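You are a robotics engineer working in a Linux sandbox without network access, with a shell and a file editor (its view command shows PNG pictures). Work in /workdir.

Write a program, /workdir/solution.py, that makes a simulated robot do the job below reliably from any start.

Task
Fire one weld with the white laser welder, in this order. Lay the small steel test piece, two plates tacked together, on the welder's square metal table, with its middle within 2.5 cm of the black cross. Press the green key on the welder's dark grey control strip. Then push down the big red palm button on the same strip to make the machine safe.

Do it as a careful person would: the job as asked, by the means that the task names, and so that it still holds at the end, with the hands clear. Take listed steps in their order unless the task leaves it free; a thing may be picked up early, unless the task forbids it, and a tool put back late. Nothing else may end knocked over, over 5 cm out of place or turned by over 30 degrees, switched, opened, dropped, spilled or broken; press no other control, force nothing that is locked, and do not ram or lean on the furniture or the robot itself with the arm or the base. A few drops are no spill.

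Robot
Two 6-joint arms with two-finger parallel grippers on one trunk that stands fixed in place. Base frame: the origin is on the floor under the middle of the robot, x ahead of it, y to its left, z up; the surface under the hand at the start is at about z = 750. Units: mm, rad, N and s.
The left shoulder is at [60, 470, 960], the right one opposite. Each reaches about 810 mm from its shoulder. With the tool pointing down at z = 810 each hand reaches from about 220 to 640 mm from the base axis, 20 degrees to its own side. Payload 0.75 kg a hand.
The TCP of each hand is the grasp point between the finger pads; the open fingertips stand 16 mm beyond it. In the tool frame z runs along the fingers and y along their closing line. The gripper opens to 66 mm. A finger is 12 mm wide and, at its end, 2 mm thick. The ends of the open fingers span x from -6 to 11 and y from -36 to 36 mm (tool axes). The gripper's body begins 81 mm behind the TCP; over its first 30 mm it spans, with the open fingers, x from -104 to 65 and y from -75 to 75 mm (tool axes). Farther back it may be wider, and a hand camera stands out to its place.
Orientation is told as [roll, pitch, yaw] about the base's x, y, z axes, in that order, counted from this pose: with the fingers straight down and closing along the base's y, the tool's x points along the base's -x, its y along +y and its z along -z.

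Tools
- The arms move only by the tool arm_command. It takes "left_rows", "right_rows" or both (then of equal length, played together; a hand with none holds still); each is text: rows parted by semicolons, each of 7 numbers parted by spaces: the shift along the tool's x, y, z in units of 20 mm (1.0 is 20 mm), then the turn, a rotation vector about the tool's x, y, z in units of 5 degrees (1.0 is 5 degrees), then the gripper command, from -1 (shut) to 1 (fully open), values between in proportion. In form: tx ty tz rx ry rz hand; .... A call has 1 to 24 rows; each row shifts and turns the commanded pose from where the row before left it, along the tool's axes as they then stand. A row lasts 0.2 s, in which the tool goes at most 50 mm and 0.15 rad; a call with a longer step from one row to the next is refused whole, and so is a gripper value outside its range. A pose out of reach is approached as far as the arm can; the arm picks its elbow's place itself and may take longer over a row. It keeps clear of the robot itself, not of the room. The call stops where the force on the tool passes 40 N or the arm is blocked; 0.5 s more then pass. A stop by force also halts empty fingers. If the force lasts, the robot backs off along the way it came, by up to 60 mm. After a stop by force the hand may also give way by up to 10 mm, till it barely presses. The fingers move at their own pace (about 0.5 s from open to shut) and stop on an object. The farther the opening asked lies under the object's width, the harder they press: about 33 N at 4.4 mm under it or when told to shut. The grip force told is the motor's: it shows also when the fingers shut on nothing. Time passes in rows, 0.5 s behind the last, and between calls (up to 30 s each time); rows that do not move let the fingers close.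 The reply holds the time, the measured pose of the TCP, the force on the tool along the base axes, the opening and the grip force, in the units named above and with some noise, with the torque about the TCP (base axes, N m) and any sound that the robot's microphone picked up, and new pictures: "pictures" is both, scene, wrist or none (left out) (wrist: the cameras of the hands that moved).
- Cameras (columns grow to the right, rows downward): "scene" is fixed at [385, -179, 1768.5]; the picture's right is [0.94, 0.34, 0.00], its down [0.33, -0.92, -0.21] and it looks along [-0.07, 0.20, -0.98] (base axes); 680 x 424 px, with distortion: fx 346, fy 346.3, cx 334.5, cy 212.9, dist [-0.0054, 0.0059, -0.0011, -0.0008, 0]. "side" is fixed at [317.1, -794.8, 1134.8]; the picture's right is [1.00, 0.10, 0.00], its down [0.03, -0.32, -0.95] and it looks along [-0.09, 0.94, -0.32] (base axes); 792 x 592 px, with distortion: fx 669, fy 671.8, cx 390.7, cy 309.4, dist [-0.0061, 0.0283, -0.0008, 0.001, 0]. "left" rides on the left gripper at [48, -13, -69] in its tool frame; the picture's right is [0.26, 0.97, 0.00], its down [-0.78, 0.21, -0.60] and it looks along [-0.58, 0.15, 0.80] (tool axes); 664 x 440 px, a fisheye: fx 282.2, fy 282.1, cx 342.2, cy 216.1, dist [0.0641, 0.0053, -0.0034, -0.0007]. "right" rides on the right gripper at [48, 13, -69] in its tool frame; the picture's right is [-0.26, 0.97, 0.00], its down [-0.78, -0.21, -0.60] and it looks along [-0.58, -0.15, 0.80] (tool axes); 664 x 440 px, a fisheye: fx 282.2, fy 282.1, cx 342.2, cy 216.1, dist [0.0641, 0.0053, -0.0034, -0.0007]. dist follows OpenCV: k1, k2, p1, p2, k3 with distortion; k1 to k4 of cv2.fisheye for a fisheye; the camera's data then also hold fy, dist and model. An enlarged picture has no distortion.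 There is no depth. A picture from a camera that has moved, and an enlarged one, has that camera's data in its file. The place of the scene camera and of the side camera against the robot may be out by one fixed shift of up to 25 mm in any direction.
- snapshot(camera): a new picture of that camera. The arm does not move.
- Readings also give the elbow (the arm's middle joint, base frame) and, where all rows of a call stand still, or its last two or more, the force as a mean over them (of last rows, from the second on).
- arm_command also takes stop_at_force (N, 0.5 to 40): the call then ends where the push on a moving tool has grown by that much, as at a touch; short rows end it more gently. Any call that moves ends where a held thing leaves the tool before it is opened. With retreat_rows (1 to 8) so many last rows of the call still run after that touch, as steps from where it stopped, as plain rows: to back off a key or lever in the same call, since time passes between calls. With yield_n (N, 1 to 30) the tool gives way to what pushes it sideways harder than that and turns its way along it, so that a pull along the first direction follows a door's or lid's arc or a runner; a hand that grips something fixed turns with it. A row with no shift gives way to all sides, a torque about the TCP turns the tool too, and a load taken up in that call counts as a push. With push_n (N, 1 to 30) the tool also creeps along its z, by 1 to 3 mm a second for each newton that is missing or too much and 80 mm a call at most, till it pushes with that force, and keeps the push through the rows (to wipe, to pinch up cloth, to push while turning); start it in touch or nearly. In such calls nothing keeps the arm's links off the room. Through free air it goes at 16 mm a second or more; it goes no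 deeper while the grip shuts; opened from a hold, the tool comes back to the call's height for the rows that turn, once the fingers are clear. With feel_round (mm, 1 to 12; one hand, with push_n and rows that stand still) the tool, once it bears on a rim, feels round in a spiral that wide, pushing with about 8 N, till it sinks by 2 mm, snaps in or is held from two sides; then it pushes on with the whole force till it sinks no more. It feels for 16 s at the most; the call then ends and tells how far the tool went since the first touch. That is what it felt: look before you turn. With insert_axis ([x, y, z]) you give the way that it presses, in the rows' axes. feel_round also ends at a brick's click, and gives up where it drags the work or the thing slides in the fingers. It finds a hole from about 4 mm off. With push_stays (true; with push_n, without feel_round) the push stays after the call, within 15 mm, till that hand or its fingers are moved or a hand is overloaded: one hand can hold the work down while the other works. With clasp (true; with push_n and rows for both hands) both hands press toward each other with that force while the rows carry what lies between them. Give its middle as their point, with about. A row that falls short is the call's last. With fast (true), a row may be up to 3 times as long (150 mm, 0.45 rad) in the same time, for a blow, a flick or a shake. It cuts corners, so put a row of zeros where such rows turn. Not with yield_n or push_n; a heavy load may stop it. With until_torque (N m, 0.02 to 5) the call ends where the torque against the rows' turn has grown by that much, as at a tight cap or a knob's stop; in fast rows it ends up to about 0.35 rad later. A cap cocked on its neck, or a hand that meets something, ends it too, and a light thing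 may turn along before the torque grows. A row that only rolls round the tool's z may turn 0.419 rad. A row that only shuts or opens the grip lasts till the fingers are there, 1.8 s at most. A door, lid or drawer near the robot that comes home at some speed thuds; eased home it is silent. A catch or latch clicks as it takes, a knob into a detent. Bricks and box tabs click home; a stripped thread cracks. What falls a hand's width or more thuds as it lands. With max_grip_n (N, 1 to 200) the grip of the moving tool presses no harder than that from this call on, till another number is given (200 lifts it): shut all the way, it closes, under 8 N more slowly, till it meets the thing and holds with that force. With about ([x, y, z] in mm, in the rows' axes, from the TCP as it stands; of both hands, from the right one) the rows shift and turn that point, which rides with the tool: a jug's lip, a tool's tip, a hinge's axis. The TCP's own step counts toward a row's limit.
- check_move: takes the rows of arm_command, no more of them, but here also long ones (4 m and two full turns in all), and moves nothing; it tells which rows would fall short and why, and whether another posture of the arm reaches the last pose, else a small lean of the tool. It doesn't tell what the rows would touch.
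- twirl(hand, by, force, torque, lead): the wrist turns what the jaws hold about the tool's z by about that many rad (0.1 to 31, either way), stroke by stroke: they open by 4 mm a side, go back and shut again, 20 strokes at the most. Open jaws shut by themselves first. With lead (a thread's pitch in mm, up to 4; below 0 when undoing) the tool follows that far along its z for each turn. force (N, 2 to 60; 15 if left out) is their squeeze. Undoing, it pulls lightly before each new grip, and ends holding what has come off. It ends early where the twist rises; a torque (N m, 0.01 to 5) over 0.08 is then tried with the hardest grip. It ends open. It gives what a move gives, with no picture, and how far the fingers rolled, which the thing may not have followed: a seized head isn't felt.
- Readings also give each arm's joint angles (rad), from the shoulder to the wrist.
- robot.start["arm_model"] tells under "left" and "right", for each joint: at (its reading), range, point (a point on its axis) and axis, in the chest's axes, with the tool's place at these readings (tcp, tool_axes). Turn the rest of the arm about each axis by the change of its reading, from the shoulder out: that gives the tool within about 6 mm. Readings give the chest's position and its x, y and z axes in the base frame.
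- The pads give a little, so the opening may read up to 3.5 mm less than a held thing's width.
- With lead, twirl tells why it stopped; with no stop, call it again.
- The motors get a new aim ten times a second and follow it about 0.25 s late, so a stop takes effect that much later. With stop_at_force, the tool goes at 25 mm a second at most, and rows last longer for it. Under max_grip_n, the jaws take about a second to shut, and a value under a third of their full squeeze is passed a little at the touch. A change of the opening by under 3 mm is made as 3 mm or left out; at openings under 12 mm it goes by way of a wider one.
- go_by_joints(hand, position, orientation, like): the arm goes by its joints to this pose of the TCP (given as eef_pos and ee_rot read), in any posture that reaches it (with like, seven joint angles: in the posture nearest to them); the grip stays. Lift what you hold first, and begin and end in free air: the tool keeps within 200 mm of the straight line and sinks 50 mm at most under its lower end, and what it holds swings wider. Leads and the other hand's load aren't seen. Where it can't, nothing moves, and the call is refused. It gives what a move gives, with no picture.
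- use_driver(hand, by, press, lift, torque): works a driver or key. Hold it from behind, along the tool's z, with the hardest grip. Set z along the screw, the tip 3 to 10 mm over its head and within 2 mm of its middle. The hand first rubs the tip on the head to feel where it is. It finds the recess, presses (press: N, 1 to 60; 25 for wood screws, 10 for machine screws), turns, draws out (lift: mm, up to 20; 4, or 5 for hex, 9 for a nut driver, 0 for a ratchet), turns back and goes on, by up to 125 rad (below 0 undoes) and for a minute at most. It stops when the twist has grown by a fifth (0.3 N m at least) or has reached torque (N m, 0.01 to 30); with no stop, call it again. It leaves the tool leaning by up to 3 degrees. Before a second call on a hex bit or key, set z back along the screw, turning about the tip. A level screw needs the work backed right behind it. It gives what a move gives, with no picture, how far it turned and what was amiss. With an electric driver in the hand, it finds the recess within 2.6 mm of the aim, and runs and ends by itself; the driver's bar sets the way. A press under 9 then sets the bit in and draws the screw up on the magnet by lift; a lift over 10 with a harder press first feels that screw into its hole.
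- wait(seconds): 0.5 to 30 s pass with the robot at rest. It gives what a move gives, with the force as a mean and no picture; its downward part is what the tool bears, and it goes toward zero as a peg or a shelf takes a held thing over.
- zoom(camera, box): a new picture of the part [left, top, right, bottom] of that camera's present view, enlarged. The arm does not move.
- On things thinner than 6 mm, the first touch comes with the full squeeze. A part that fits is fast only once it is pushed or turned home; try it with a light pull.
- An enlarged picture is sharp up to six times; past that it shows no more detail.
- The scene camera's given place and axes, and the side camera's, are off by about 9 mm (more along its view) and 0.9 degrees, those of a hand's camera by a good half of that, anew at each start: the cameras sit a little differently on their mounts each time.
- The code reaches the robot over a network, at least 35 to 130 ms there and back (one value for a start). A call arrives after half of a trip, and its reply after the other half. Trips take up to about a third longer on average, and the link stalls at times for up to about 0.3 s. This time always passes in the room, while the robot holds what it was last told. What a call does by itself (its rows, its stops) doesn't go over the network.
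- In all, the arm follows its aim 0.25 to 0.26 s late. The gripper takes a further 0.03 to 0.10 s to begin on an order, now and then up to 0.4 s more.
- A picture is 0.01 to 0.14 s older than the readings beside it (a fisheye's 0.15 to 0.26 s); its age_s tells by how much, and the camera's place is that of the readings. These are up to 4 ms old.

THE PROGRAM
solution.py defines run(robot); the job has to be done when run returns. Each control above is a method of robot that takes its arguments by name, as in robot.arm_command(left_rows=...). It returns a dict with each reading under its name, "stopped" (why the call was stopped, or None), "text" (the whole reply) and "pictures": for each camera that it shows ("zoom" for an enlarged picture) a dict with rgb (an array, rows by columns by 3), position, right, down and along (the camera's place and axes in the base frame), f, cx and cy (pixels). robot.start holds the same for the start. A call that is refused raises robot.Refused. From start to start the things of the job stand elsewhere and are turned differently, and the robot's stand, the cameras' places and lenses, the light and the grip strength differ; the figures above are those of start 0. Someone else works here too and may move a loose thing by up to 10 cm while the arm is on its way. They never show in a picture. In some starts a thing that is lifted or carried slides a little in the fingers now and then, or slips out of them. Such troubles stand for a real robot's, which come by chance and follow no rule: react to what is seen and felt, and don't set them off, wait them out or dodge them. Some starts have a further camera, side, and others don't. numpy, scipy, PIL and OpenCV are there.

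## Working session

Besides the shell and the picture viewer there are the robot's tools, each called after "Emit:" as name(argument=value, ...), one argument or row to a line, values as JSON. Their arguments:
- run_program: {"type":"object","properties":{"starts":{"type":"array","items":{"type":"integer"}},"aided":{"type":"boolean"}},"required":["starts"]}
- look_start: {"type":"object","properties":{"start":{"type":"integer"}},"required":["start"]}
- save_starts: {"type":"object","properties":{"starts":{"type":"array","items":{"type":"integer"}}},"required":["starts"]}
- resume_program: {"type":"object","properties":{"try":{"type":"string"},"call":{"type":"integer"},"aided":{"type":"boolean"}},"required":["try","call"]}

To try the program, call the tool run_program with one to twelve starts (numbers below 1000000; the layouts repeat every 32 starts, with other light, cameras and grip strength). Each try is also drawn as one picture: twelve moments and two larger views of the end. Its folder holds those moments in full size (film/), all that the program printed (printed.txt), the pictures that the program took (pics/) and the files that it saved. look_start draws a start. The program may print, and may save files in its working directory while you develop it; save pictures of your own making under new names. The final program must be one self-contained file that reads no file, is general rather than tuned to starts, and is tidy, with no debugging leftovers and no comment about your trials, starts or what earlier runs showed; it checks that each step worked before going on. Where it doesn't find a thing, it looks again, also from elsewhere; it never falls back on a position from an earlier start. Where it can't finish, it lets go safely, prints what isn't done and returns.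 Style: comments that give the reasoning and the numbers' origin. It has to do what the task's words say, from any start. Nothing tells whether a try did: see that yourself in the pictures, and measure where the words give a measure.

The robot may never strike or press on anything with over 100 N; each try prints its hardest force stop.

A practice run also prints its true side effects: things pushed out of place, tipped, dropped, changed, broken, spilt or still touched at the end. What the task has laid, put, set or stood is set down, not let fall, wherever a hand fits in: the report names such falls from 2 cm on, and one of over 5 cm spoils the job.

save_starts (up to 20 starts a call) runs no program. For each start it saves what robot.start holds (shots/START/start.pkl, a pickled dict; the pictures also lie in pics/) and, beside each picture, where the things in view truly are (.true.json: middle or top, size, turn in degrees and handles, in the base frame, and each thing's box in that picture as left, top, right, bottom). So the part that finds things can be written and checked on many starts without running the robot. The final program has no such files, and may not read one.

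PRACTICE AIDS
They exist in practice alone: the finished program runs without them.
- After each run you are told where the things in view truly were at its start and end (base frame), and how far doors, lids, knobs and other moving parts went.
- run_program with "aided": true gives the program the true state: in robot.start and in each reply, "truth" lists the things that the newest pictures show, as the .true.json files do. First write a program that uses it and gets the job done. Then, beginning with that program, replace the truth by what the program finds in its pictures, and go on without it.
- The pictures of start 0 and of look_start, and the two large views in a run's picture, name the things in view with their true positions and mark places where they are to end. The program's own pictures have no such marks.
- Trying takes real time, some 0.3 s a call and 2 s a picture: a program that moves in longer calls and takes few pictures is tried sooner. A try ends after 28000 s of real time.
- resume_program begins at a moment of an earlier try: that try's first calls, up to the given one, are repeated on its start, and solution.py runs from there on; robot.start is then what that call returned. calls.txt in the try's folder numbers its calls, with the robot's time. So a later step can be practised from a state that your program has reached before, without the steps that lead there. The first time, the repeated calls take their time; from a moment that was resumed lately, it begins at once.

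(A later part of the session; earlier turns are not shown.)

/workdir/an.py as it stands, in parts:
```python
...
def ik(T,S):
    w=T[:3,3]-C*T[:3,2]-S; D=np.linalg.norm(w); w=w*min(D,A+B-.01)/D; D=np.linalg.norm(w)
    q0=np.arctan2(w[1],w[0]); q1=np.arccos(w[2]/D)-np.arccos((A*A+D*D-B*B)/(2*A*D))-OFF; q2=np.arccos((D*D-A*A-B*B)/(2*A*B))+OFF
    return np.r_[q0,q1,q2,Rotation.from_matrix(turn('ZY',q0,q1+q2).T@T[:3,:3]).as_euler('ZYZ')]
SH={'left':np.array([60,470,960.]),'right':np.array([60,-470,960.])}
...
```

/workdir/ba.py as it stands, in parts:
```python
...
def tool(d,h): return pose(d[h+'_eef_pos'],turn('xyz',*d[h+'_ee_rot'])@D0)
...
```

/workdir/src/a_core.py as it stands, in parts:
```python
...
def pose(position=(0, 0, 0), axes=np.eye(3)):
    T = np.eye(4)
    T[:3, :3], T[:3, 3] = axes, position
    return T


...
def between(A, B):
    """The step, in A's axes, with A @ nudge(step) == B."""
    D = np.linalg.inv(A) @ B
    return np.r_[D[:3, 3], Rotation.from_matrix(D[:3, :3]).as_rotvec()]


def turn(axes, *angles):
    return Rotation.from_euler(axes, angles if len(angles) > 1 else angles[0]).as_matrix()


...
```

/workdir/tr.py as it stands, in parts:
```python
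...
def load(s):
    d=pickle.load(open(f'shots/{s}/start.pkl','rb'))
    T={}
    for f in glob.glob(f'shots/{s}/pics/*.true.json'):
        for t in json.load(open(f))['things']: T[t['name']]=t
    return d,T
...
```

```bash
cd /workdir && cat src/c_view.py src/d_find.py
```

```text
# ------------------------------------------------------------------ pictures
class View:
    """A picture with its lens, and its colour layers for outline fitting."""

    def __init__(self, picture):
        self.lens = picture
        self.given = pose(picture["position"], Rotation.from_matrix(
            np.c_[picture["right"], picture["down"], picture["along"]]).as_matrix())
        self.camera = None      # its pose in the welder's frame, once that is known
        self.shown = {}         # part -> (outline points in view, share of them found)
        rgb = cv2.GaussianBlur(picture["rgb"].astype(np.float32), (0, 0), 0.7)
        # The bright part of any view is white paint or steel: scaling by it takes
        # out exposure and colour cast.
        level = rgb.min(2)
        low, high = np.percentile(level, [75, 95])
        rgb /= np.median(rgb[(level >= low) & (level <= high)], axis=0) + 1
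        r, g, b = rgb.transpose(2, 0, 1)
        self.grey = rgb.mean(2)
        size = rgb.max(2) + 0.1
        self.layers = np.stack([-np.log(self.grey + 0.15), (b - np.maximum(r, g)) / size,
                                (g - np.maximum(r, b)) / size, (r - np.maximum(g, b)) / size,
                                (np.minimum(r, g) - b) / size])
        self.usable = np.zeros(level.shape, np.uint8)
        self.usable[2:-2, 2:-2] = 1
        if picture.get("model") == "fisheye":       # black outside the image circle
            v, u = np.indices(level.shape)
            half = level.shape[1] / 2
            self.usable[np.hypot(u - half, v - level.shape[0] / 2) > half - 6] = 0

    def pixels(self, camera, points):
        c = (np.asarray(points, float) - camera[:3, 3]) @ camera[:3, :3]
        lens, d = self.lens, self.lens.get("dist", np.zeros(5))
        if lens.get("model") == "fisheye":
            r = np.hypot(c[..., 0], c[..., 1]) + 1e-9
            t = np.minimum(np.arctan2(r, c[..., 2]), 1.7)
            k = t * np.polyval([d[3], d[2], d[1], d[0], 1], t * t) / r
            x, y = c[..., 0] * k, c[..., 1] * k
        else:
            depth = np.maximum(c[..., 2], 1.0)
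            a, b = c[..., 0] / depth, c[..., 1] / depth
            r2 = a * a + b * b
            k = np.polyval([d[4], d[1], d[0], 1], np.minimum(r2, 2))
            x = a * k + 2 * d[2] * a * b + d[3] * (r2 + 2 * a * a)
            y = b * k + d[2] * (r2 + 2 * b * b) + 2 * d[3] * a * b
        return np.stack([lens["cx"] + lens["f"] * x,
                         lens["cy"] + lens.get("fy", lens["f"]) * y], -1)

    def flatten(self, camera, image, plane, xs, ys):
        """An image of this view as it lies on a plane (rows: x), and where it is usable."""
        grid = np.stack([*np.meshgrid(xs, ys, indexing="ij"), np.zeros((len(xs), len(ys)))], -1)
        uv = self.pixels(camera, carry(plane, grid)).astype(np.float32)
        return cv2.remap(image, uv, None, cv2.INTER_LINEAR), self.sees(uv)

    def sees(self, uv):
        return ndimage.map_coordinates(self.usable, [uv[..., 1], uv[..., 0]], order=0) > 0

    def hide(self, camera, solid):
        """Leave out the pixels that a convex solid covers, and a rim round them."""
        points, _ = outline(solid, camera[:3, 3])
        shape = np.round(self.pixels(camera, points)).astype(np.int32)
        cv2.fillPoly(self.usable, [shape], 0)
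        cv2.polylines(self.usable, [shape], True, 0, 9)


def outline(solid, eye):
    """Points 0.5 mm apart round a convex solid as seen from eye, and their tangents."""
    ahead = np.clip(eye, solid.min(0), solid.max(0)) - eye
    if not ahead.any():
        ahead = solid.mean(0) - eye
    local = Rotation.align_vectors([UP], [ahead])[0].apply(solid - eye)
    flat = (local[:, :2] / np.maximum(local[:, 2:], 1e-3)).astype(np.float32)
    ring = solid[cv2.convexHull(flat, returnPoints=False)[:, 0]]
    points, tangents = [], []
    for a, b in zip(ring, np.roll(ring, -1, 0)):
        length = np.linalg.norm(b - a)
        count = int(2 * length) + 1
        points.append(a + (b - a) * ((np.arange(count) + 0.5) / count)[:, None])
        tangents.append(np.tile((b - a) / (length + 1e-9), (count, 1)))
    return np.vstack(points), np.vstack(tangents)


class Edges:
    """The outlines of some parts in one view, as points a few pixels apart."""

    def __init__(self, view, camera, parts):
        self.view = view
        found = []
        for name, part in parts.items():
            points, tangents = outline(part.solid, camera[:3, 3])
            uv = view.pixels(camera, points)
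            way = view.pixels(camera, points + 0.5 * tangents) - uv
            length = np.linalg.norm(way, axis=1) + 1e-9
            keep = np.diff(np.cumsum(length) // part.spacing, prepend=0) > 0
            keep &= view.sees(uv) & (points[:, 2] >= part.above)
            outward = np.c_[way[:, 1], -way[:, 0]] / length[:, None]
            found.append((points[keep], outward[keep], np.full(keep.sum(), part.layer),
                          np.full(keep.sum(), name)))
        self.points, self.outward, self.layer, self.part = map(np.concatenate, zip(*found))

    def contrast(self, uv, reach):
        """How much more of its part's colour lies inside each point than outside."""
        rows, columns = self.view.usable.shape
        total, usable = 0, 1
        for side in (1, -1):
            at = uv - side * reach * self.outward
            u, v = np.clip(at[..., 0], 0, columns - 1), np.clip(at[..., 1], 0, rows - 1)
            total = total + side * ndimage.map_coordinates(
                self.view.layers, [np.broadcast_to(self.layer, u.shape), v, u],
                order=int(reach < 2))
            usable = usable & self.view.usable[v.astype(int), u.astype(int)]
        return total * usable

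    def match(self, camera, reach):
        """The best edge within reach pixels of each point, and whether it is one."""
        uv = self.view.pixels(camera, self.points)
        offsets = np.arange(-reach, reach + 0.1, 0.25)
        strength = self.contrast(uv + offsets[:, None, None] * self.outward, 1.2)
        best = (strength * (1 - 0.5 * (offsets[:, None] / reach) ** 2)).argmax(0)
        return uv + offsets[best, None] * self.outward, strength.max(0) > 0.08


def refine(view, guess, spread, parts, step):
    """Pull the parts' outlines onto the picture's edges by moving the camera."""
    prior = np.linalg.inv(spread)
    for reach in (12, 8, 5, 3, 3):
        edges = Edges(view, guess @ nudge(step), parts)
        target, real = edges.match(guess @ nudge(step), reach)

        def misses(s):
            uv = view.pixels(guess @ nudge(s), edges.points)
            return ((uv - target) * edges.outward).sum(1)

        # Near parts show the last half millimetre of the measured dimensions as pixels.
        distance = np.linalg.norm(edges.points - guess[:3, 3], axis=1)
        slack = np.hypot(1, 0.5 * view.lens["f"] / distance)
        slope = np.stack([misses(step + 1e-4 * e) - misses(step) for e in np.eye(6)], 1) / 1e-4
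        for _ in range(4):
            miss = misses(step)
            # Neighbouring points err together, so each counts as good to 2 pixels only.
            weight = real / (1 + (3 * miss / reach / slack) ** 2) ** 2 / (2 * slack) ** 2
            knowledge = prior + slope.T @ (weight[:, None] * slope)
            step = step - np.linalg.solve(knowledge, slope.T @ (weight * miss) + prior @ step)
    on = real & (np.abs(misses(step)) < 1.4 * slack)
    shown = {name: ((edges.part == name).sum(), on[edges.part == name].mean())
             for name in set(edges.part)}
    return Fit(on.sum() - 0.5 * step @ prior @ step, step, np.linalg.inv(knowledge), shown,
               on.sum(), on.sum() / max(len(on), 1))


Fit = namedtuple("Fit", "merit step spread shown points share")


def fit_camera(view, guess, spread, parts):
    """The step from a guessed camera pose (covariance: spread) to the true one.

    Poses drawn from the spread are ranked by coarse contrast, and the best are
    refined, since a single descent can catch on the wrong edge.
    """
    edges = Edges(view, guess, parts)
    steps = np.random.default_rng(0).multivariate_normal(np.zeros(6), 1.5 * spread, 1500)
    uv = np.array([view.pixels(guess @ nudge(s), edges.points) for s in steps])
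    rank = np.argsort(-sum(np.clip(edges.contrast(uv, r), -0.3, 0.3).sum(1) for r in (5, 14)))
    fits = [refine(view, guess, spread, parts, s) for s in [np.zeros(6), *steps[rank[:7]]]]
    return max(fits, key=lambda fit: fit.merit)


# ------------------------------------------------------------------ the test piece
def piece_scores(flat, usable, places):
    """How well places (row, column, heading) in a 1 mm top view match the piece, up to 1.

    Steel mirrors the room, so it may be lighter or darker than what it lies on. What
    always holds: a dark seam, plain plates beside it, and some edge all round.
    """
    cos, sin = np.cos(places[:, 2:]), np.sin(places[:, 2:])

    def at(along, across, image=flat):
        along, across = np.broadcast_arrays(along, across)
        return ndimage.map_coordinates(image, [places[:, :1] + cos * along - sin * across,
                                               places[:, 1:2] + sin * along + cos * across],
                                       order=1)

    def busy(values):
        swing = np.maximum(np.ptp(values, axis=0) - 0.015, 0)
        return swing / (swing + 0.08)

    across, along = np.linspace(-22, 22, 10), np.r_[-35:-6:7, 7:36:7].astype(float)
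    depth = np.minimum(at(-6, across), at(6, across)) - at(0, across)
    seam = (depth / (np.abs(depth) + 0.1) * at(0, across, usable)).mean(1)
    rim = plain = 0
    for side in (-1, 1):
        rim += (busy([at(side * a, across) for a in (37.5, 39.7, 42)])
                * at(side * 40, across, usable)).mean(1) / 4
        rim += (busy([at(along, side * b) for b in (22.5, 24.7, 27)])
                * at(along, side * 25, usable)).mean(1) / 4
        plain += busy([at(side * a, 0.7 * across) for a in (26, 28, 30.5)]).mean(1) / 4
        plain += busy([at(along, side * b) for b in (12, 14, 16.5)]).mean(1) / 4
    ends = np.array([-30.0, 30.0])
    overrun = np.maximum(np.minimum(at(-6, ends), at(6, ends)) - at(0, ends), 0)
    seam -= 0.5 * (overrun / (overrun + 0.2)).mean(1)
    return np.sqrt(np.maximum(seam, 0) * np.maximum(rim - plain, 0))


def find_piece(view, plane, low, high):
    """(score, pose of the middle of its underside) for the best match on a plane."""
    xs, ys = np.arange(low[0] - 50, high[0] + 50), np.arange(low[1] - 50, high[1] + 50)
    flat, usable = view.flatten(view.camera, -view.layers[DARK],
                                plane @ pose((0, 0, PIECE[2] - 1)), xs, ys)
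    flat, usable = cv2.GaussianBlur(flat, (0, 0), 0.6), usable.astype(np.float32)
    lines = np.minimum(cv2.morphologyEx(flat, cv2.MORPH_BLACKHAT, np.ones((11, 11))), 0.25)
    # Candidates: thin dark lines of the seam's length with nothing dark next to them.
    u, v = np.indices((71, 71)) - 35
    headings = np.radians(np.arange(0, 180, 7.5))
    responses = []
    for h in headings:
        a, b = np.abs(u * np.cos(h) + v * np.sin(h)), np.abs(v * np.cos(h) - u * np.sin(h))
        seam = (a < 1.5) & (b < 25)
        clear = ((a > 6) & (a < 16) & (b < 18)) | ((a < 5) & (b > 29) & (b < 35))
        responses.append(cv2.filter2D(lines * usable, -1, seam / seam.sum() - clear / clear.sum()))
    response, heading = np.max(responses, 0), headings[np.argmax(responses, 0)]
    peaks = np.argwhere((response == ndimage.maximum_filter(response, 15)) & (response > 0.03))
    best, where = 0.0, None
    for row, column in sorted(peaks, key=lambda p: -response[tuple(p)])[:25]:
        place = np.array([row, column, heading[row, column]], float)
        for size in (2.0, 1.0, 0.4):
            steps = corners(range(-1, 2), range(-3, 4), range(-2, 3)) * (0.7, 1, 0.02) * size
            places = place + steps @ turn("Z", place[2]).T
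            scores = piece_scores(flat, usable, places)
            place = places[scores.argmax()]
        if scores.max() > best:
            best = scores.max()
            where = plane @ pose((xs[0] + place[0], ys[0] + place[1], 0), turn("Z", place[2]))
    return best, where
```

```bash
cd /workdir && cat solution.py tr.py mont.py && sed -n 1,80p an.py
```

```text
import numpy as np, pickle
from scipy.spatial.transform import Rotation as Ro
np.set_printoptions(precision=1,suppress=True,linewidth=200)
R0=np.diag([-1.,1,-1])
LOG=[]
def pose(d,h): return np.array(d[h+'_eef_pos']),Ro.from_euler('xyz',d[h+'_ee_rot']).as_matrix()@R0
def ori(yaw,tilt=0): return Ro.from_euler('ZY',[yaw,-tilt],degrees=True).as_matrix()@R0
class Arm:
    def __init__(s,robot,h):
        s.r=robot;s.h=h;s.p,s.R=pose(robot.start,h);s.g=1
    def go(s,p=None,R=None,step=30,still=0,tag='',**kw):
        p=s.p if p is None else np.array(p,float); R=s.R if R is None else R
        rv=Ro.from_matrix(s.R.T@R).as_rotvec(); n=int(max(1,np.ceil(np.linalg.norm(p-s.p)/step),np.ceil(np.linalg.norm(rv)/.11)))
        rows=[];Rk=s.R
        for k in range(n):
            rows.append([*(Rk.T@(p-s.p)/n/20),*(np.degrees(rv)/n/5),s.g]); Rk=Rk@Ro.from_rotvec(rv/n).as_matrix()
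        rows+=[[0]*6+[s.g]]*still
        while rows:
            part,rows=rows[:24],rows[24:]
            d=s.r.arm_command(**{s.h+'_rows':';'.join(' '.join('%.4f'%v for v in r) for r in part)},**({} if rows else kw))
        d['cmd']=(s.h,p,R)
        s.p,s.R=p,R; q,Q=pose(d,s.h); LOG.append((tag,d))
        print(tag,'t',d['clock'],'cmd',p,'err',q-p,np.degrees(Ro.from_matrix(Q@R.T).as_rotvec()),'F',d[s.h+'_ft_force'],'w',d[s.h+'_grip_width'],d['stopped'])
        return d

def run(robot):
    T={t['name']:t for t in robot.start['truth']}
    o=np.array(T['laser welder weld key']['centre'])*[1,1,0]+[90,420,0]; c=np.array(T['tacked steel coupon']['centre'])*[1,1,0]
    L=Arm(robot,'left');Rr=Arm(robot,'right'); P=dict(tag='s',still=2,pictures='wrist')
    LOG.append(('start',robot.start))
    Rr.go(o+[-70,-700,950],ori(0),**P)
    if abs(c[0]-447)<1:
        p=robot.start['pictures']['side']
        for yaw in (0,90):
            d=Rr.go([310,-130,1000],ori(yaw)); v=np.array([p['right'],p['down'],p['along']])@(np.array([310,-130,1090])-p['position']); u=v[:2]/v[2]*p['f']+[p['cx'],p['cy']]
            LOG.append(('zoom',robot.zoom(camera='side',box=[int(u[0]-170),0,int(u[0]+170),255])))
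        Rr.go(o+[-70,-700,950],ori(0))
    Rr.g=-1
    Rr.go(o+[-90,-700,850],**P)
    Rr.go(o+[-90,-440,880],ori(30,15),**P)
    Rr.go(o+[-90,-420,820],**P)
    Rr.go(o+[-90,-500,950]);Rr.go([300,-450,1000],ori(0))
    L.g=-1
    L.go(o+[-60,-300,980],ori(0),**P)
    L.go(o+[-20,-300,960],ori(0,15),**P)
    L.g=1
    L.go(o+[-20,-300,930],ori(0,10),**P)
    far=np.linalg.norm(c[:2]-[60,470]); t=25 if far<600 else 38
    for yaw,sg in ((-90,1),(90,-1)):
        L.go(o+[-60,-300,920],ori(0))
        L.go(o+[-60,-300,920],ori(yaw,sg*t))
        L.go(c+[0,0,900],**P)
        L.go(c+[0,0,825],**P)
        L.go(o+[-30,-200,870],**P)
        L.go(o+[-30,-100,860],ori(yaw+35,sg*t),**P)
        L.go(o+[-10,0,840],**P)
        L.go(o+[-60,-200,870])
    pickle.dump(LOG,open('log.pkl','wb'))
import pickle,json,glob
def load(s):
    d=pickle.load(open(f'shots/{s}/start.pkl','rb'))
    T={}
    for f in glob.glob(f'shots/{s}/pics/*.true.json'):
        for t in json.load(open(f))['things']: T[t['name']]=t
    return d,T
if __name__=='__main__':
  for s in range(40):
    d,T=load(s)
    print(s,list(d['pictures']),'L',d['left_eef_pos'],'R',d['right_eef_pos'],'chest',d['chest position'],d['chest axes'][0],'cam',d['pictures']['scene']['position'],d['pictures']['scene']['f'])
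    for n,t in sorted(T.items()): print('     ',n,t.get('centre',t.get('top')),t.get('size'),t.get('yaw'),t.get('now'))
import cv2,numpy as np,sys
def mont(files,out,cols=3,scale=1,labels=None):
    ims=[cv2.imread(f) if isinstance(f,str) else f for f in files]
    ims=[cv2.resize(i,None,fx=scale,fy=scale,interpolation=cv2.INTER_AREA if scale<1 else cv2.INTER_CUBIC) for i in ims]
    h=max(i.shape[0] for i in ims); w=max(i.shape[1] for i in ims)
    rows=(len(ims)+cols-1)//cols
    M=np.zeros((rows*h,cols*w,3),np.uint8)
    for k,i in enumerate(ims):
        r,c=divmod(k,cols); M[r*h:r*h+i.shape[0],c*w:c*w+i.shape[1]]=i
        cv2.putText(M,str(labels[k] if labels else k),(c*w+4,r*h+18),0,0.6,(0,255,255),2)
    cv2.imwrite(out,M)
from ba import *
G=dict(sx0=-150,sx1=-45.5,sy0=-780,sy1=-220,sz=750.3,px0=-90,px1=90,py0=-100,py1=100,pz=790.4,cl=24,cw=3,bx0=130,bx1=430,by0=-699,by1=-350.5,bz0=750,bz1=861,bc=8.5,kr=10,kz=761,yr=30,rr=19.5,rz0=777,rz1=786)
F={'xa': -0.8, 'xb': 8.9, 'yi': 32.9, 'yo': 34.5, 'xc': -11.7, 'xd': 15.2, 'yj': 35.8, 'yp': 47.7}
A,B,C,OFF=305.85,300.,199.75,.196
def fk(q,S):
    R=turn('ZY',q[0],q[1]+q[2]); e=S+turn('ZY',q[0],q[1]+OFF)[:,2]*A; w=e+R[:,2]*B; R=R@turn('ZYZ',*q[3:]); return pose(w+R[:,2]*C,R)
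def ik(T,S):
    w=T[:3,3]-C*T[:3,2]-S; D=np.linalg.norm(w); w=w*min(D,A+B-.01)/D; D=np.linalg.norm(w)
    q0=np.arctan2(w[1],w[0]); q1=np.arccos(w[2]/D)-np.arccos((A*A+D*D-B*B)/(2*A*D))-OFF; q2=np.arccos((D*D-A*A-B*B)/(2*A*B))+OFF
    return np.r_[q0,q1,q2,Rotation.from_matrix(turn('ZY',q0,q1+q2).T@T[:3,:3]).as_euler('ZYZ')]
SH={'left':np.array([60,470,960.]),'right':np.array([60,-470,960.])}
def body(w):
    h=w/2
    S=np.vstack([corners((-1,9),(h,h+2),[16]),corners((-27,30),(h+2,h+24),[-42]),corners((-29,30),(h+2,h+24),[-56]),corners((-22,22),(h+2,h+24),[-76])])
    return [S,S*[1,-1,1],corners((-22,22),(-75,75),(-100,-74))]
if __name__=='__main__':
    out=[]
    for s in map(int,sys.argv[1:]):
        L=pickle.load(open(f'runs/004_start{s}/log.pkl','rb')); d0,T=load(s); o=np.array(T['laser welder table']['top'])*[1,1,0]; d0=L[0][1]
        for h in('left','right'):
            v=View(d0['pictures'][h]); gu=np.linalg.inv(tool(d0,h))@v.given; sp=np.diag([4.]*3+[.008]*3)**2
            M=gu@nudge(fit_camera(v,gu,sp,fingers(F,66)).step)
            for i,(tag,d) in enumerate(L):
                if h not in d.get('pictures',{}): continue
                v=View(d['pictures'][h]); w=d[h+'_grip_width']
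                ff=refine(v,M,np.diag([2.]*3+[.002]*3)**2,fingers(F,w),np.zeros(6))
                for b in body(w): v.hide(M,b)
                Tr=tool(d,h); gu=pose(-o)@Tr@M
                f=fit_camera(v,gu,np.diag([12.]*3+[.05]*3)**2,welder(G)); Tt=pose(o)@gu@nudge(f.step)@np.linalg.inv(M)
                out.append(dict(s=s,h=h,i=i,Tr=Tr,Tt=Tt,M=M,cov=f.spread,n=f.points,share=f.share,fing=M[:3,:3]@ff.step[:3],fs=ff.share,w=w,im=draw(v,gu@nudge(f.step),welder(G)),cam=gu@nudge(f.step)))
    pickle.dump(out,open(f'an{sys.argv[1]}.pkl','wb'))
```

View /workdir/start0/pics/000_scene.png

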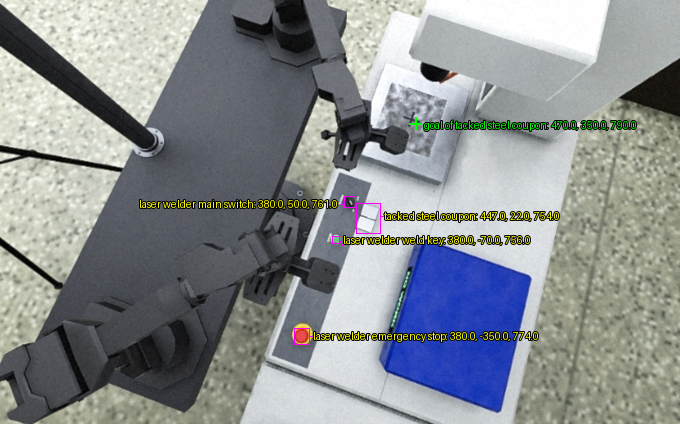

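View /workdir/start0/pics/000_side.png

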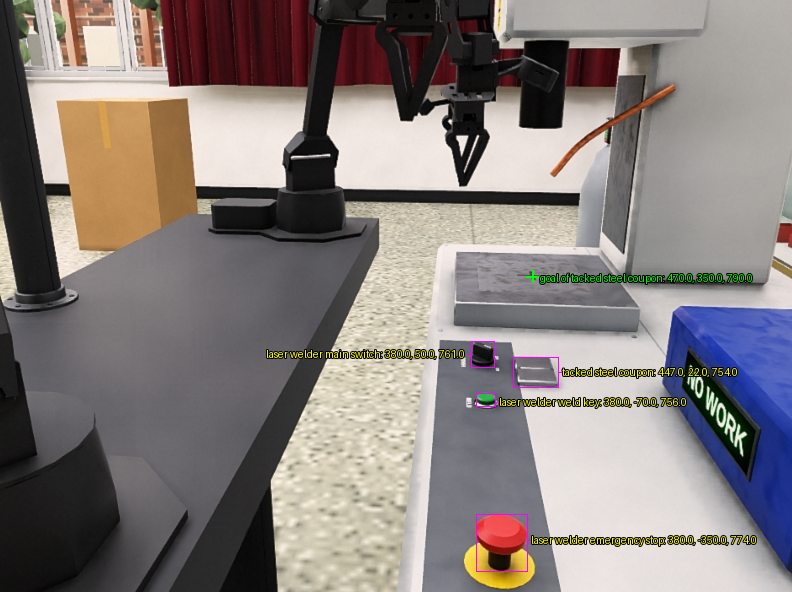

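```bash
cd /workdir && cat ba.py | head -60; python3 - <<'E'
from tr import *
import numpy as np
for s in range(32):
    d,T=load(s)
    o=np.array(T['laser welder table']['top']); c=np.array(T['tacked steel coupon']['centre'])
    print(s,o[:2],(c-o)[:2].round(),c[2],T['tacked steel coupon'].get('yaw'),'L',np.round(d['left_eef_pos']),'R',np.round(d['right_eef_pos']),'side' in d['pictures'], d['chest position'])
d,T=load(0)
print(d.keys()); print(d['arm_model']['left'])
E
```

```text
import sys,time
exec(open('src/a_core.py').read()); exec(open('src/c_view.py').read())
from tr import *; from mont import *
from scipy.optimize import least_squares
np.set_printoptions(precision=1,suppress=True,linewidth=200)
Part=namedtuple('Part','solid layer spacing above',defaults=[-1e9])
D0=np.diag([-1.,1,-1])
def tool(d,h): return pose(d[h+'_eef_pos'],turn('xyz',*d[h+'_ee_rot'])@D0)
def cbox(x0,x1,y0,y1,z0,z1,c):
    return np.vstack([corners((x0,x1),(y0+c,y1-c),(z0+c,z1-c)),corners((x0+c,x1-c),(y0,y1),(z0+c,z1-c)),corners((x0+c,x1-c),(y0+c,y1-c),(z0,z1))])
G=dict(sx0=-150,sx1=-45,sy0=-780,sy1=-220,sz=750.5,px0=-90,px1=90,py0=-100,py1=100,pz=790.3,cl=24,cw=2.5,bx0=130,bx1=470,by0=-690,by1=-350,bz0=750,bz1=855,bc=8,kr=10,kz=759,yr=28,rr=20,rz0=769,rz1=776)
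def welder(g):
    g=type('g',(),g)
    return dict(strip=Part(corners((g.sx0,g.sx1),(g.sy0,g.sy1),[g.sz]),0,6),patch=Part(corners((g.px0,g.px1),(g.py0,g.py1),[g.pz]),0,8),
     c1=Part(corners((-g.cl,g.cl),(-g.cw,g.cw),[g.pz]),0,5),c2=Part(corners((-g.cw,g.cw),(-g.cl,g.cl),[g.pz]),0,5),
     box=Part(cbox(g.bx0,g.bx1,g.by0,g.by1,g.bz0,g.bz1,g.bc),1,8),key=Part(rings((-90,-420),(g.kr,753),(g.kr,g.kz)),2,3),
     collar=Part(rings((-90,-700),(g.yr,751.5)),4,5),red=Part(rings((-90,-700),(g.rr,g.rz0),(g.rr,g.rz1),(15,781)),3,4))
def draw(v,cam,parts):
    im=v.lens['rgb'][...,::-1].copy(); im[v.usable==0]=im[v.usable==0]//2+np.uint8([0,0,60])
    e=Edges(v,cam,parts); t,ok=e.match(cam,3); uv=v.pixels(cam,e.points); ok&=np.linalg.norm(t-uv,axis=1)<1.5
    for u,k in zip(uv,ok): cv2.circle(im,(int(u[0]+.5),int(u[1]+.5)),1,(0,255,0) if k else (0,0,255),-1)
    return im
def bundle(items,G,make,sig):
    """items: (view,guess,spread,step,arg); Gauss-Newton on shape, cameras eliminated"""
    K=list(G); g0=np.array([G[k] for k in K],float); g=g0.copy()
    for it in range(5):
        A=np.eye(len(K))/sig**2; b=(g-g0)/sig**2
        for n,(v,gu,sp,st,arg) in enumerate(items):
            parts=make(dict(zip(K,g)),*arg); st=refine(v,gu,sp,parts,st).step; items[n]=(v,gu,sp,st,arg); cam=gu@nudge(st)
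            e=Edges(v,cam,parts); t,ok=e.match(cam,6 if it<2 else 3)
            ms=lambda s,P:((v.pixels(gu@nudge(s),P)-t)*e.outward).sum(1); m=ms(st,e.points)
            Jc=np.stack([ms(st+1e-4*x,e.points)-m for x in np.eye(6)],1)/1e-4
            # each point as a mix of two vertices
            Wt={}
            for name,p in parts.items():
                sel=np.nonzero(e.part==name)[0]; S=p.solid; i,j=np.triu_indices(len(S),1); d=S[j]-S[i]
                rel=e.points[sel][:,None]-S[i]; tt=np.clip((rel*d).sum(2)/((d*d).sum(1)+1e-9),0,1); k=np.linalg.norm(rel-tt[...,None]*d,axis=2).argmin(1)
                Wt[name]=(sel,i[k],j[k],tt[np.arange(len(sel)),k][:,None])
            Jg=[]
            for x in np.eye(len(K)):
                pp=make(dict(zip(K,g+.01*x)),*arg); P=e.points.copy()
                for name,(sel,i,j,tt) in Wt.items(): dS=pp[name].solid-parts[name].solid; P[sel]+=dS[i]*(1-tt)+dS[j]*tt
                Jg.append((ms(st,P)-m)/.01)
            Jg=np.stack(Jg,1); w=(ok/(1+(m/(3 if it<2 else 1))**2)**2)[:,None]; pr=np.linalg.inv(sp)
            C=np.linalg.inv(pr+Jc.T@(w*Jc)); B=Jg.T@(w*Jc)
            A+=Jg.T@(w*Jg)-B@C@B.T; b=b+Jg.T@(w[:,0]*m)-B@C@(Jc.T@(w[:,0]*m)+pr@st)
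        g-=np.linalg.solve(A,b)
    return {k:round(float(x),1) for k,x in zip(K,g)}
F=dict(xa=-3,xb=9,yi=33,yo=35,xc=-13,xd=16,yj=33,yp=46)
def fingers(g,w):
    g=type('g',(),g); h=w/2-33
    S=np.vstack([corners((g.xa,g.xb),(g.yi+h,g.yo+h),[16]),corners((g.xc,g.xd),(g.yj+h,g.yp+h),[-15])])
    return dict(a=Part(S,0,2.5,-14),b=Part(S*[1,-1,1],0,2.5,-14))
if __name__=='__main__':
    items=[]
    if sys.argv[1]=='w':
        sp=np.diag([15.]*3+[.05]*3)**2
        for s in range(0,40,2):
            d,T=load(s); o=np.array(T['laser welder table']['top'])*[1,1,0]
            for h in('left','right','scene'):
0 [470. 350.] [ -23. -328.] 754.0 -90.0 L [ 337.  107. 1005.] R [ 299. -190. 1098.] True [-0.1, 0.1, 960.1]
1 [420. 350.] [ 153. -260.] 754.0 -90.0 L [ 288.   41. 1069.] R [ 283. -213. 1136.] True [-0.1, 0.1, 959.9]
2 [470. 350.] [ -20. -245.] 754.0 -90.0 L [ 334.  114. 1005.] R [ 317. -159. 1055.] True [-0.0, 0.1, 959.9]
3 [420. 400.] [  32. -380.] 754.0 -90.0 L [ 347.   72. 1036.] R [ 321. -149. 1006.] True [0.1, 0.0, 960.0]
4 [420. 350.] [ -23. -292.] 754.0 -90.0 L [ 352.   42. 1003.] R [ 308. -175. 1071.] True [-0.0, 0.1, 960.1]
5 [370. 300.] [ 123. -270.] 754.0 -90.0 L [ 354.   10. 1003.] R [ 315. -276. 1126.] True [-0.1, 0.1, 960.1]
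6 [420. 350.] [  36. -313.] 754.0 -90.0 L [ 284.   59. 1044.] R [ 348. -232. 1040.] True [0.0, 0.1, 960.0]
7 [470. 350.] [ -14. -218.] 754.0 -90.0 L [ 343.   87. 1005.] R [ 283. -214. 1133.] True [0.1, 0.0, 959.9]
8 [420. 350.] [  38. -308.] 754.0 -90.0 L [ 346.   73. 1004.] R [ 288. -206. 1129.] True [-0.1, 0.1, 960.0]
9 [420. 350.] [  89. -329.] 754.0 -90.0 L [ 349.   57. 1004.] R [ 294. -198. 1133.] True [-0.2, 0.1, 960.1]
10 [370. 400.] [   7. -381.] 754.0 -90.0 L [ 339.  102. 1005.] R [ 293. -200. 1100.] True [-0.1, -0.0, 959.9]
11 [370. 300.] [ 100. -357.] 754.0 -90.0 L [ 425.  758. 1002.] R [ 313. -335. 1032.] True [-0.2, 0.1, 960.0]
12 [420. 300.] [ 145. -259.] 754.0 -90.0 L [ 352.   35. 1024.] R [ 338. -246. 1092.] True [0.3, 0.0, 960.0]
13 [470. 350.] [  59. -275.] 754.0 -90.0 L [ 349.   60. 1038.] R [ 294. -199. 1102.] True [-0.2, 0.1, 960.1]
14 [420. 350.] [ 119. -262.] 754.0 -90.0 L [ 279.   79. 1073.] R [ 330. -257. 1066.] True [0.0, 0.0, 960.0]
15 [420. 300.] [  89. -206.] 754.0 -90.0 L [ 287.   38. 1047.] R [ 371. -263. 1065.] True [0.1, -0.2, 960.0]
16 [420. 400.] [  56. -336.] 754.0 -90.0 L [ 282.   68. 1062.] R [ 268. -112. 1079.] True [-0.2, 0.2, 959.9]
17 [370. 350.] [  59. -209.] 754.0 -90.0 L [ 338.  100. 1004.] R [ 346. -235. 1081.] True [-0.1, 0.0, 960.2]
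18 [520. 350.] [-107. -242.] 754.0 -90.0 L [ 344.   82. 1029.] R [ 311. -170. 1056.] True [0.2, 0.1, 960.0]
19 [470. 350.] [  37. -283.] 754.0 -90.0 L [ 342.   90. 1039.] R [ 346. -236. 1050.] True [0.0, 0.1, 960.0]
20 [420. 300.] [   5. -310.] 754.0 -90.0 L [ 352.   30. 1004.] R [ 382. -343. 1104.] True [-0.0, -0.1, 960.1]
21 [420. 300.] [ 107. -252.] 754.0 -90.0 L [ 346.   69. 1004.] R [ 277. -222. 1129.] True [-0.0, 0.1, 960.0]
22 [420. 300.] [  -3. -268.] 754.0 -90.0 L [ 355.    4. 1004.] R [ 406. -426. 1082.] True [-0.0, -0.0, 959.7]
23 [370. 300.] [   0. -218.] 754.0 -90.0 L [ 287.   44. 1063.] R [ 424. -327. 1050.] True [0.0, 0.1, 960.1]
24 [420. 400.] [  24. -235.] 754.0 -90.0 L [ 316.  158. 1032.] R [ 314. -164. 1075.] True [-0.1, 0.0, 959.7]
25 [470. 350.] [ -39. -264.] 754.0 -90.0 L [ 335.  116. 1005.] R [ 288. -207. 1126.] True [-0.2, 0.1, 960.0]
26 [420. 400.] [ -33. -330.] 754.0 -90.0 L [ 345.   82. 1037.] R [ 308. -176. 1116.] True [0.0, -0.2, 959.9]
27 [420. 350.] [ -65. -201.] 754.0 -90.0 L [ 340.   98. 1006.] R [ 389. -212. 1028.] True [-0.1, -0.1, 960.0]
28 [420. 350.] [ 151. -213.] 754.0 -90.0 L [ 278.   85. 1079.] R [ 292. -200. 1121.] True [0.2, 0.1, 959.9]
29 [470. 300.] [ -92. -217.] 754.0 -90.0 L [ 350.   58. 1005.] R [ 335. -250. 1088.] True [0.1, 0.0, 960.0]
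30 [420. 300.] [  74. -355.] 754.0 -90.0 L [ 352.    3. 1005.] R [ 331. -255. 1118.] True [0.2, -0.0, 959.9]
31 [370. 350.] [  72. -367.] 754.0 -90.0 L [ 290.   21. 1040.] R [ 351. -227. 1056.] True [0.1, 0.1, 960.0]
dict_keys(['stopped', 'text', 'clock', 'left_eef_pos', 'left_ee_rot', 'left_ft_force', 'left_torque', 'left_grip_width', 'left_grip_force', 'left_joint angles', 'left_elbow', 'right_eef_pos', 'right_ee_rot', 'right_ft_force', 'right_torque', 'right_grip_width', 'right_grip_force', 'right_joint angles', 'right_elbow', 'chest position', 'chest axes', 'pictures', 'arm_model'])
{'at': [0.91665, 0.35535, 0.0, 1.26728, 0.00471, 1.5338, 0.91455], 'range': [[-3.05433, 3.05433], [-1.81514, 1.22173], [0.0, 0.0], [0.03491, 3.10669], [-3.05433, 3.05433], [-1.8326, 2.19911], [-3.05433, 3.05433]], 'point': [[60.0, 470.0, -48.0], [60.0, 470.0, 0.0], [60.0, 470.0, 0.0], [157.5, 342.9, 260.5], [279.0, 184.4, 250.2], [339.8, 105.1, 245.0], [338.4, 106.0, 140.3]], 'axis': [[0.0, 0.0, -1.0], [0.7936, 0.6084, 0.0], [0.0, 0.0, 0.0], [0.7936, 0.6084, 0.0], [-0.6076, 0.7925, 0.0518], [0.7935, 0.6086, -0.0048], [0.0128, -0.0088, 0.9999]], 'slides': [False, False, False, False, False, False, False], 'tcp': [337.3, 106.9, 45.3], 'tool_axes': [[-0.9999, 0.001, 0.012], [0.0012, 1.0, 0.0088], [-0.012, 0.0088, -0.9999]]}
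```

```bash
cd /workdir && export OMP_NUM_THREADS=1 && ls runs && cat > t1.py <<'E'
from an import *
for s in (0,18,30):
    import os
    f=f'runs/004_start{s}/log.pkl'
    if not os.path.exists(f): continue
    L=pickle.load(open(f,'rb'))
    prev={}
    print(s)
    for tag,d in L:
        if 'cmd' not in d: continue
        h,p,R=d['cmd']; qc=ik(pose(p,R),SH[h]); q=ik(tool(d,h),SH[h])
        w=np.sign(np.round((qc-prev.get(h,qc))/0.02)); prev[h]=qc
        print(h[0],np.round(q,2).tolist(),w.astype(int),np.round((qc-q)*1000).astype(int),d[h+'_ft_force'],d['stopped'])
E
python3 t1.py | head -48
```

```text
003_start0
004_start0
004_start1
004_start15
004_start17
004_start18
004_start27
004_start30
004_start7
0
r [0.34, 0.06, 1.85, 0.01, 1.22, 0.34] [0 0 0 0 0 0] [  3   6  13  -7 -12   3] [2.9, 1.1, 8.0] None
r [0.93, 0.21, 1.49, -0.0, 1.45, 0.93] [ 1  1 -1  0  1  1] [ 2 16 -7  2 -7  4] [-10.4, -13.7, -6.2] None
r [0.94, 0.22, 1.48, 0.0, 1.44, -0.63] [ 0  0  0  0  0 -1] [ 2  8 -4 -1  2 -2] [-5.0, -5.9, -2.4] None
r [0.34, 0.08, 1.85, 0.01, 1.23, 0.33] [-1 -1  1  0 -1  1] [ -1  -9  15  -9 -15  11] [9.5, 3.3, 4.4] None
r [0.36, 0.17, 2.08, 0.01, 0.88, 0.35] [ 1  1  1  0 -1  1] [  3  14  11  -8 -13  12] [4.3, 0.4, 6.9] None
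r [0.91, 0.43, 1.61, -0.13, 0.87, 0.46] [ 1  1 -1 -1  0  1] [ 5  9 -8 -1  0 -2] [-9.2, -13.2, -0.5] None
r [0.93, 0.57, 1.59, -0.15, 0.75, 0.51] [ 1  1 -1 -1 -1  1] [  3  11 -17  -1  -1  -1] [-8.8, -13.5, 2.4] None
r [0.82, 0.22, 1.69, -0.09, 0.98, 0.34] [-1 -1  1  1  1 -1] [ -2 -20   5  -2   3  -2] [10.8, 10.3, -1.8] None
r [0.08, -0.36, 2.13, 0.01, 1.36, 0.08] [-1 -1  1  1  1 -1] [ -1 -14  16 -12  -1   5] [13.1, 1.8, 3.0] None
l [-0.88, 0.77, 0.64, -0.0, 1.73, -0.87] [0 0 0 0 0 0] [  0  -8  24   4 -18  -4] [-20.2, 21.8, -8.8] None
l [-0.89, 0.75, 0.83, 0.2, 1.43, -0.9] [-1 -1  1  1 -1 -1] [ -5 -52  34   7 -15  -5] [20.6, -24.8, 3.6] None
l [-0.87, 0.76, 0.83, 0.13, 1.43, -0.88] [ 1  1 -1 -1  1  1] [-1 -1 12  2 -3 -1] [-3.5, 2.5, 2.2] None
l [-0.87, 0.77, 0.88, 0.0, 1.5, -0.87] [ 0 -1  1 -1  1  0] [ -4 -23  12  -3   7  -2] [13.8, -15.7, 0.7] None
l [-0.77, 0.54, 1.36, -0.37, 0.98, 0.96] [ 1 -1  1 -1 -1  1] [  3 -26   8  -4   0   9] [9.3, -10.0, -3.5] None
l [-0.76, 0.69, 1.11, -0.37, 1.05, 0.95] [ 1  1 -1  1  1 -1] [ 1  9 -8  5  3 -3] [-16.3, 14.7, -1.7] None
l [-0.75, 0.8, 1.17, -0.41, 0.9, 1.03] [ 0  1  1 -1 -1  1] [ 0  3 17  0 -6 -1] [2.8, -3.0, 5.0] None
l [-0.56, 0.49, 1.62, -0.49, 0.87, 1.31] [ 1 -1  1 -1 -1  1] [  1 -30  12   4  -2  -3] [13.8, -8.9, -6.6] None
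l [-0.43, 0.28, 2.01, -0.46, 0.54, 0.89] [ 1 -1  1  1 -1 -1] [ -1 -19   5  20 -10 -16] [14.0, -6.4, -5.5] None
l [-0.14, 0.28, 2.05, -0.63, 0.58, 1.31] [ 1  1  1 -1  1  1] [  1   2   9  19  -9 -11] [1.2, -1.5, 3.6] None
l [-0.68, 0.29, 1.91, -0.25, 0.52, 0.46] [-1  1 -1  1 -1 -1] [-10  19 -25  26  11 -26] [-11.2, 9.1, 0.6] None
l [-0.87, 0.73, 0.91, 0.0, 1.49, -0.87] [-1  1 -1  1  1 -1] [ -5  15 -23  -1  19 -10] [-14.3, 18.0, -3.0] None
l [-0.76, 0.54, 1.36, -0.38, 0.99, -2.16] [ 1 -1  1 -1 -1 -1] [  1 -29   6   5  -3 -13] [14.9, -14.9, -1.2] None
l [-0.76, 0.69, 1.12, -0.37, 1.05, -2.19] [ 1  1 -1  1  1 -1] [  3  12 -13   5   7  -4] [-17.7, 14.7, -1.1] None
l [-0.76, 0.79, 1.18, -0.41, 0.89, -2.11] [ 0  1  1 -1 -1  1] [ 3 10  5  0  0  3] [3.1, -3.0, 4.5] None
l [-0.56, 0.49, 1.63, -0.5, 0.86, -1.83] [ 1 -1  1 -1 -1  1] [  4 -29   4   8   2  -4] [14.9, -9.7, -4.4] None
l [-0.43, 0.28, 2.01, -0.46, 0.52, -2.24] [ 1 -1  1  1 -1 -1] [  2 -24  -1  26   7 -22] [10.9, -6.2, -6.2] None
l [-0.15, 0.29, 2.07, -0.64, 0.57, -1.82] [ 1  1  1 -1  1  1] [  3  -5  -4  30   4 -23] [4.7, -2.1, -1.1] None
l [-0.69, 0.3, 1.9, -0.23, 0.52, -2.7] [-1  1 -1  1 -1 -1] [ -3  16 -14  13   8  -9] [-10.8, 8.2, 0.5] None
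18
r [0.3, 0.21, 1.67, 0.01, 1.26, 0.3] [0 0 0 0 0 0] [-2  9 -2 -7  0  3] [3.2, 2.1, 6.0] None
r [0.31, 0.3, 1.89, 0.01, 0.94, 0.3] [ 1  1  1  0 -1  1] [  1   3  14  -6 -10   9] [3.4, 1.5, 6.1] None
r [0.83, 0.53, 1.44, -0.09, 0.93, 0.36] [ 1  1 -1 -1  0  1] [ 1  7 -6 -4  2 -3] [-12.7, -15.2, -1.6] None
r [0.85, 0.66, 1.41, -0.11, 0.83, 0.4] [ 1  1 -1 -1 -1  1] [ 1  8 -5 -4 -6  0] [-11.6, -13.8, 3.4] None
r [0.74, 0.34, 1.53, -0.06, 1.03, 0.24] [-1 -1  1  1  1 -1] [ -4 -25   3   1   8  -7] [13.4, 13.3, -0.5] None
r [0.08, -0.35, 2.14, 0.01, 1.36, 0.07] [-1 -1  1  1  1 -1] [  3 -16   9 -15   0   8] [13.2, 2.8, 2.6] None
l [-0.83, 0.98, 0.21, -0.0, 1.96, -0.83] [0 0 0 0 0 0] [ 21  26   0   3 -33  19] [-2.9, 2.0, 1.4] None
l [-0.84, 0.82, 0.67, 0.19, 1.51, -0.83] [-1 -1  1  1 -1  1] [  16  146 -306    6  117   38] [26.4, -28.1, 5.6] None
l [-0.83, 0.83, 0.66, 0.12, 1.52, -0.82] [ 1  1 -1 -1  1  1] [  23  259 -454    3  196   45] [-22.7, 23.5, -8.1] None
l [-0.83, 0.84, 0.71, 0.0, 1.6, -0.82] [ 0 -1  1 -1  0 -1] [  16  149 -279   -2  125   14] [14.8, -16.3, 2.2] None
l [-0.72, 0.59, 1.25, -0.37, 1.06, 0.99] [ 1 -1  1 -1 -1  1] [  22   62 -122   -1   42   11] [8.5, -9.3, -3.5] None
l [-0.69, 0.37, 1.68, -0.44, 0.88, 1.13] [ 1 -1  1 -1 -1  1] [ 25  53 -91   3  19  14] [14.4, -12.9, -2.0] None
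l [-0.69, 0.46, 1.75, -0.54, 0.7, 1.26] [ 0  1  1 -1 -1  1] [ 23  87 -90  13  21   3] [2.7, -2.6, 6.6] None
l [-0.51, 0.5, 1.53, -0.48, 0.94, 1.31] [ 1  1 -1  1  1  1] [  14   96 -127   21   36  -10] [-16.6, 7.4, -1.0] None
l [-0.38, 0.33, 1.9, -0.44, 0.61, 0.9] [ 1 -1  1  1 -1 -1] [  8  48 -83  29   4 -20] [16.0, -6.4, -5.3] None
l [-0.12, 0.33, 1.94, -0.58, 0.64, 1.27] [ 1  1  1 -1  1  1] [ -9  74 -90  38   7 -42] [4.1, -1.3, 1.7] None
l [-0.63, 0.33, 1.81, -0.27, 0.59, 0.52] [-1  1 -1  1 -1 -1] [  10   87 -109   20   25   -6] [-12.0, 8.2, -0.1] None
l [-0.83, 0.8, 0.75, 0.0, 1.58, -0.82] [-1  1 -1  1  1 -1] [  17  188 -322   -2  142    9] [-19.5, 22.0, -4.9] NoneException ignored on flushing sys.stdout:
BrokenPipeError: [Errno 32] Broken pipe
```

```bash
cd /workdir && cp solution.py old_gather.py && cat src/a_core.py > solution.py && cat >> solution.py <<'E'
A,B,C,OFF=305.85,300.,199.75,.196
def fk(q,S):
    R=turn('ZY',q[0],q[1]+q[2]); e=S+turn('ZY',q[0],q[1]+OFF)[:,2]*A; w=e+R[:,2]*B; R=R@turn('ZYZ',*q[3:]); return pose(w+R[:,2]*C,R)
def run(robot):
    S=np.array([60,470,960.]); D=np.diag([-1.,1,-1])
    print(robot.check_move(left_rows='0 0 0 0 0 0 1')['text'][:300])
    for q in ([-.9,.45,1.0,0,1.6,-.9],[-.9,.47,1.0,0,1.6,-.9]):
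        T=fk(np.array(q),S)
        d=robot.go_by_joints(hand='left',position=T[:3,3].tolist(),orientation=Rotation.from_matrix(T[:3,:3]@D).as_euler('xyz').tolist(),like=robot.start['left_joint angles'])
        print(T[:3,3].round(1),d['left_eef_pos'],d['left_joint angles'],d['clock'],d['text'][:200])
    d=robot.arm_command(left_rows='0 0 0 0 0 0 1;0 0 0 0 0 0 1'); print(d['left_eef_pos'],d['left_joint angles'])
    for e in (.75,.65,.55,.45,.35,.25):
        s=between(T,fk(np.array([-.9,1.1,e,0,1.2,-.9]),S))
        print(e,robot.check_move(left_rows=' '.join('%.3f'%v for v in [*s[:3]/20,*np.degrees(s[3:])/5,1]))['text'][:160])
E
```

```text
(no output)
```

Emit:
run_program(
  starts=[0],
)

```text
start 0: the program ran to its end; ended at 3 s after 10 calls; force stops 0; side effects: none; picture: runs/005_start0/film.png
truly, at the start (base frame, mm): tacked steel coupon middle [447.0, 22.0, 754.0], turned -90.0 degrees; laser welder table top [470.0, 350.0, 790.0], turned -90.0 degrees; laser welder weld key middle [380.0, -70.0, 756.0], slid to -0.0 (shut 0.0, open 4.0); laser welder emergency stop middle [380.0, -350.0, 774.0], slid to 0.0 (shut 0.0, open 8.0); laser welder main switch middle [380.0, 50.0, 761.0], turned to 90.0 degrees (shut 0.0, open 90.0)
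truly, at the end (base frame, mm): tacked steel coupon middle [447.0, 22.0, 754.0], turned -90.0 degrees; laser welder table top [470.0, 350.0, 790.0], turned -90.0 degrees; laser welder weld key middle [380.0, -70.0, 756.0], slid to -0.0 (shut 0.0, open 4.0); laser welder emergency stop middle [380.0, -350.0, 774.0], slid to 0.0 (shut 0.0, open 8.0); laser welder main switch middle [380.0, 50.0, 761.0], turned to 90.0 degrees (shut 0.0, open 90.0)
truly, parts that move: laser welder weld key slides from 0 (shut) to 4 (open) mm: -0 at the start, -0 to -0 on the way, -0 at the end; laser welder emergency stop slides from 0 (shut) to 8 (open) mm: 0 at the start, 0 to 0 on the way, 0 at the end; laser welder main switch turns from 0 (shut) to 90 (open) degrees: 90 at the start, 90 to 90 on the way, 90 at the end
every row is in reach
[ 370.9   78.2 1041.5] [367.9, 77.8, 1034.0] [0.904, 0.456, 0.0, 1.014, 0.002, 1.6, 0.902] 1.1 clock: 1.1
left_eef_pos: [367.9, 77.8, 1034.0]
left_ee_rot: [-0.058, -0.043, -0.002]
left_ft_force: [-13.7, 15.2, -7.8]
left_torque: [-0.3, -0.07, 0.02]
left_grip_width: 66.1
left_grip_force: 0.0
left
[ 371.9   77.  1031.4] [369.8, 77.1, 1026.4] [0.902, 0.473, 0.0, 1.011, 0.002, 1.599, 0.899] 1.9 clock: 1.9
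left_eef_pos: [369.8, 77.1, 1026.4]
left_ee_rot: [-0.047, -0.035, -0.002]
left_ft_force: [-4.3, 6.3, 0.7]
left_torque: [0.17, 0.11, 0.08]
left_grip_width: 66.1
left_grip_force: 0.0
left_joi
[369.9, 77.2, 1025.9] [0.902, 0.475, 0.0, 1.011, 0.002, 1.599, 0.899]
0.75 every row is in reach
0.65 every row is in reach
0.55 every row is in reach
0.45 every row is in reach
0.35 every row is in reach
0.25 every row is in reach
```

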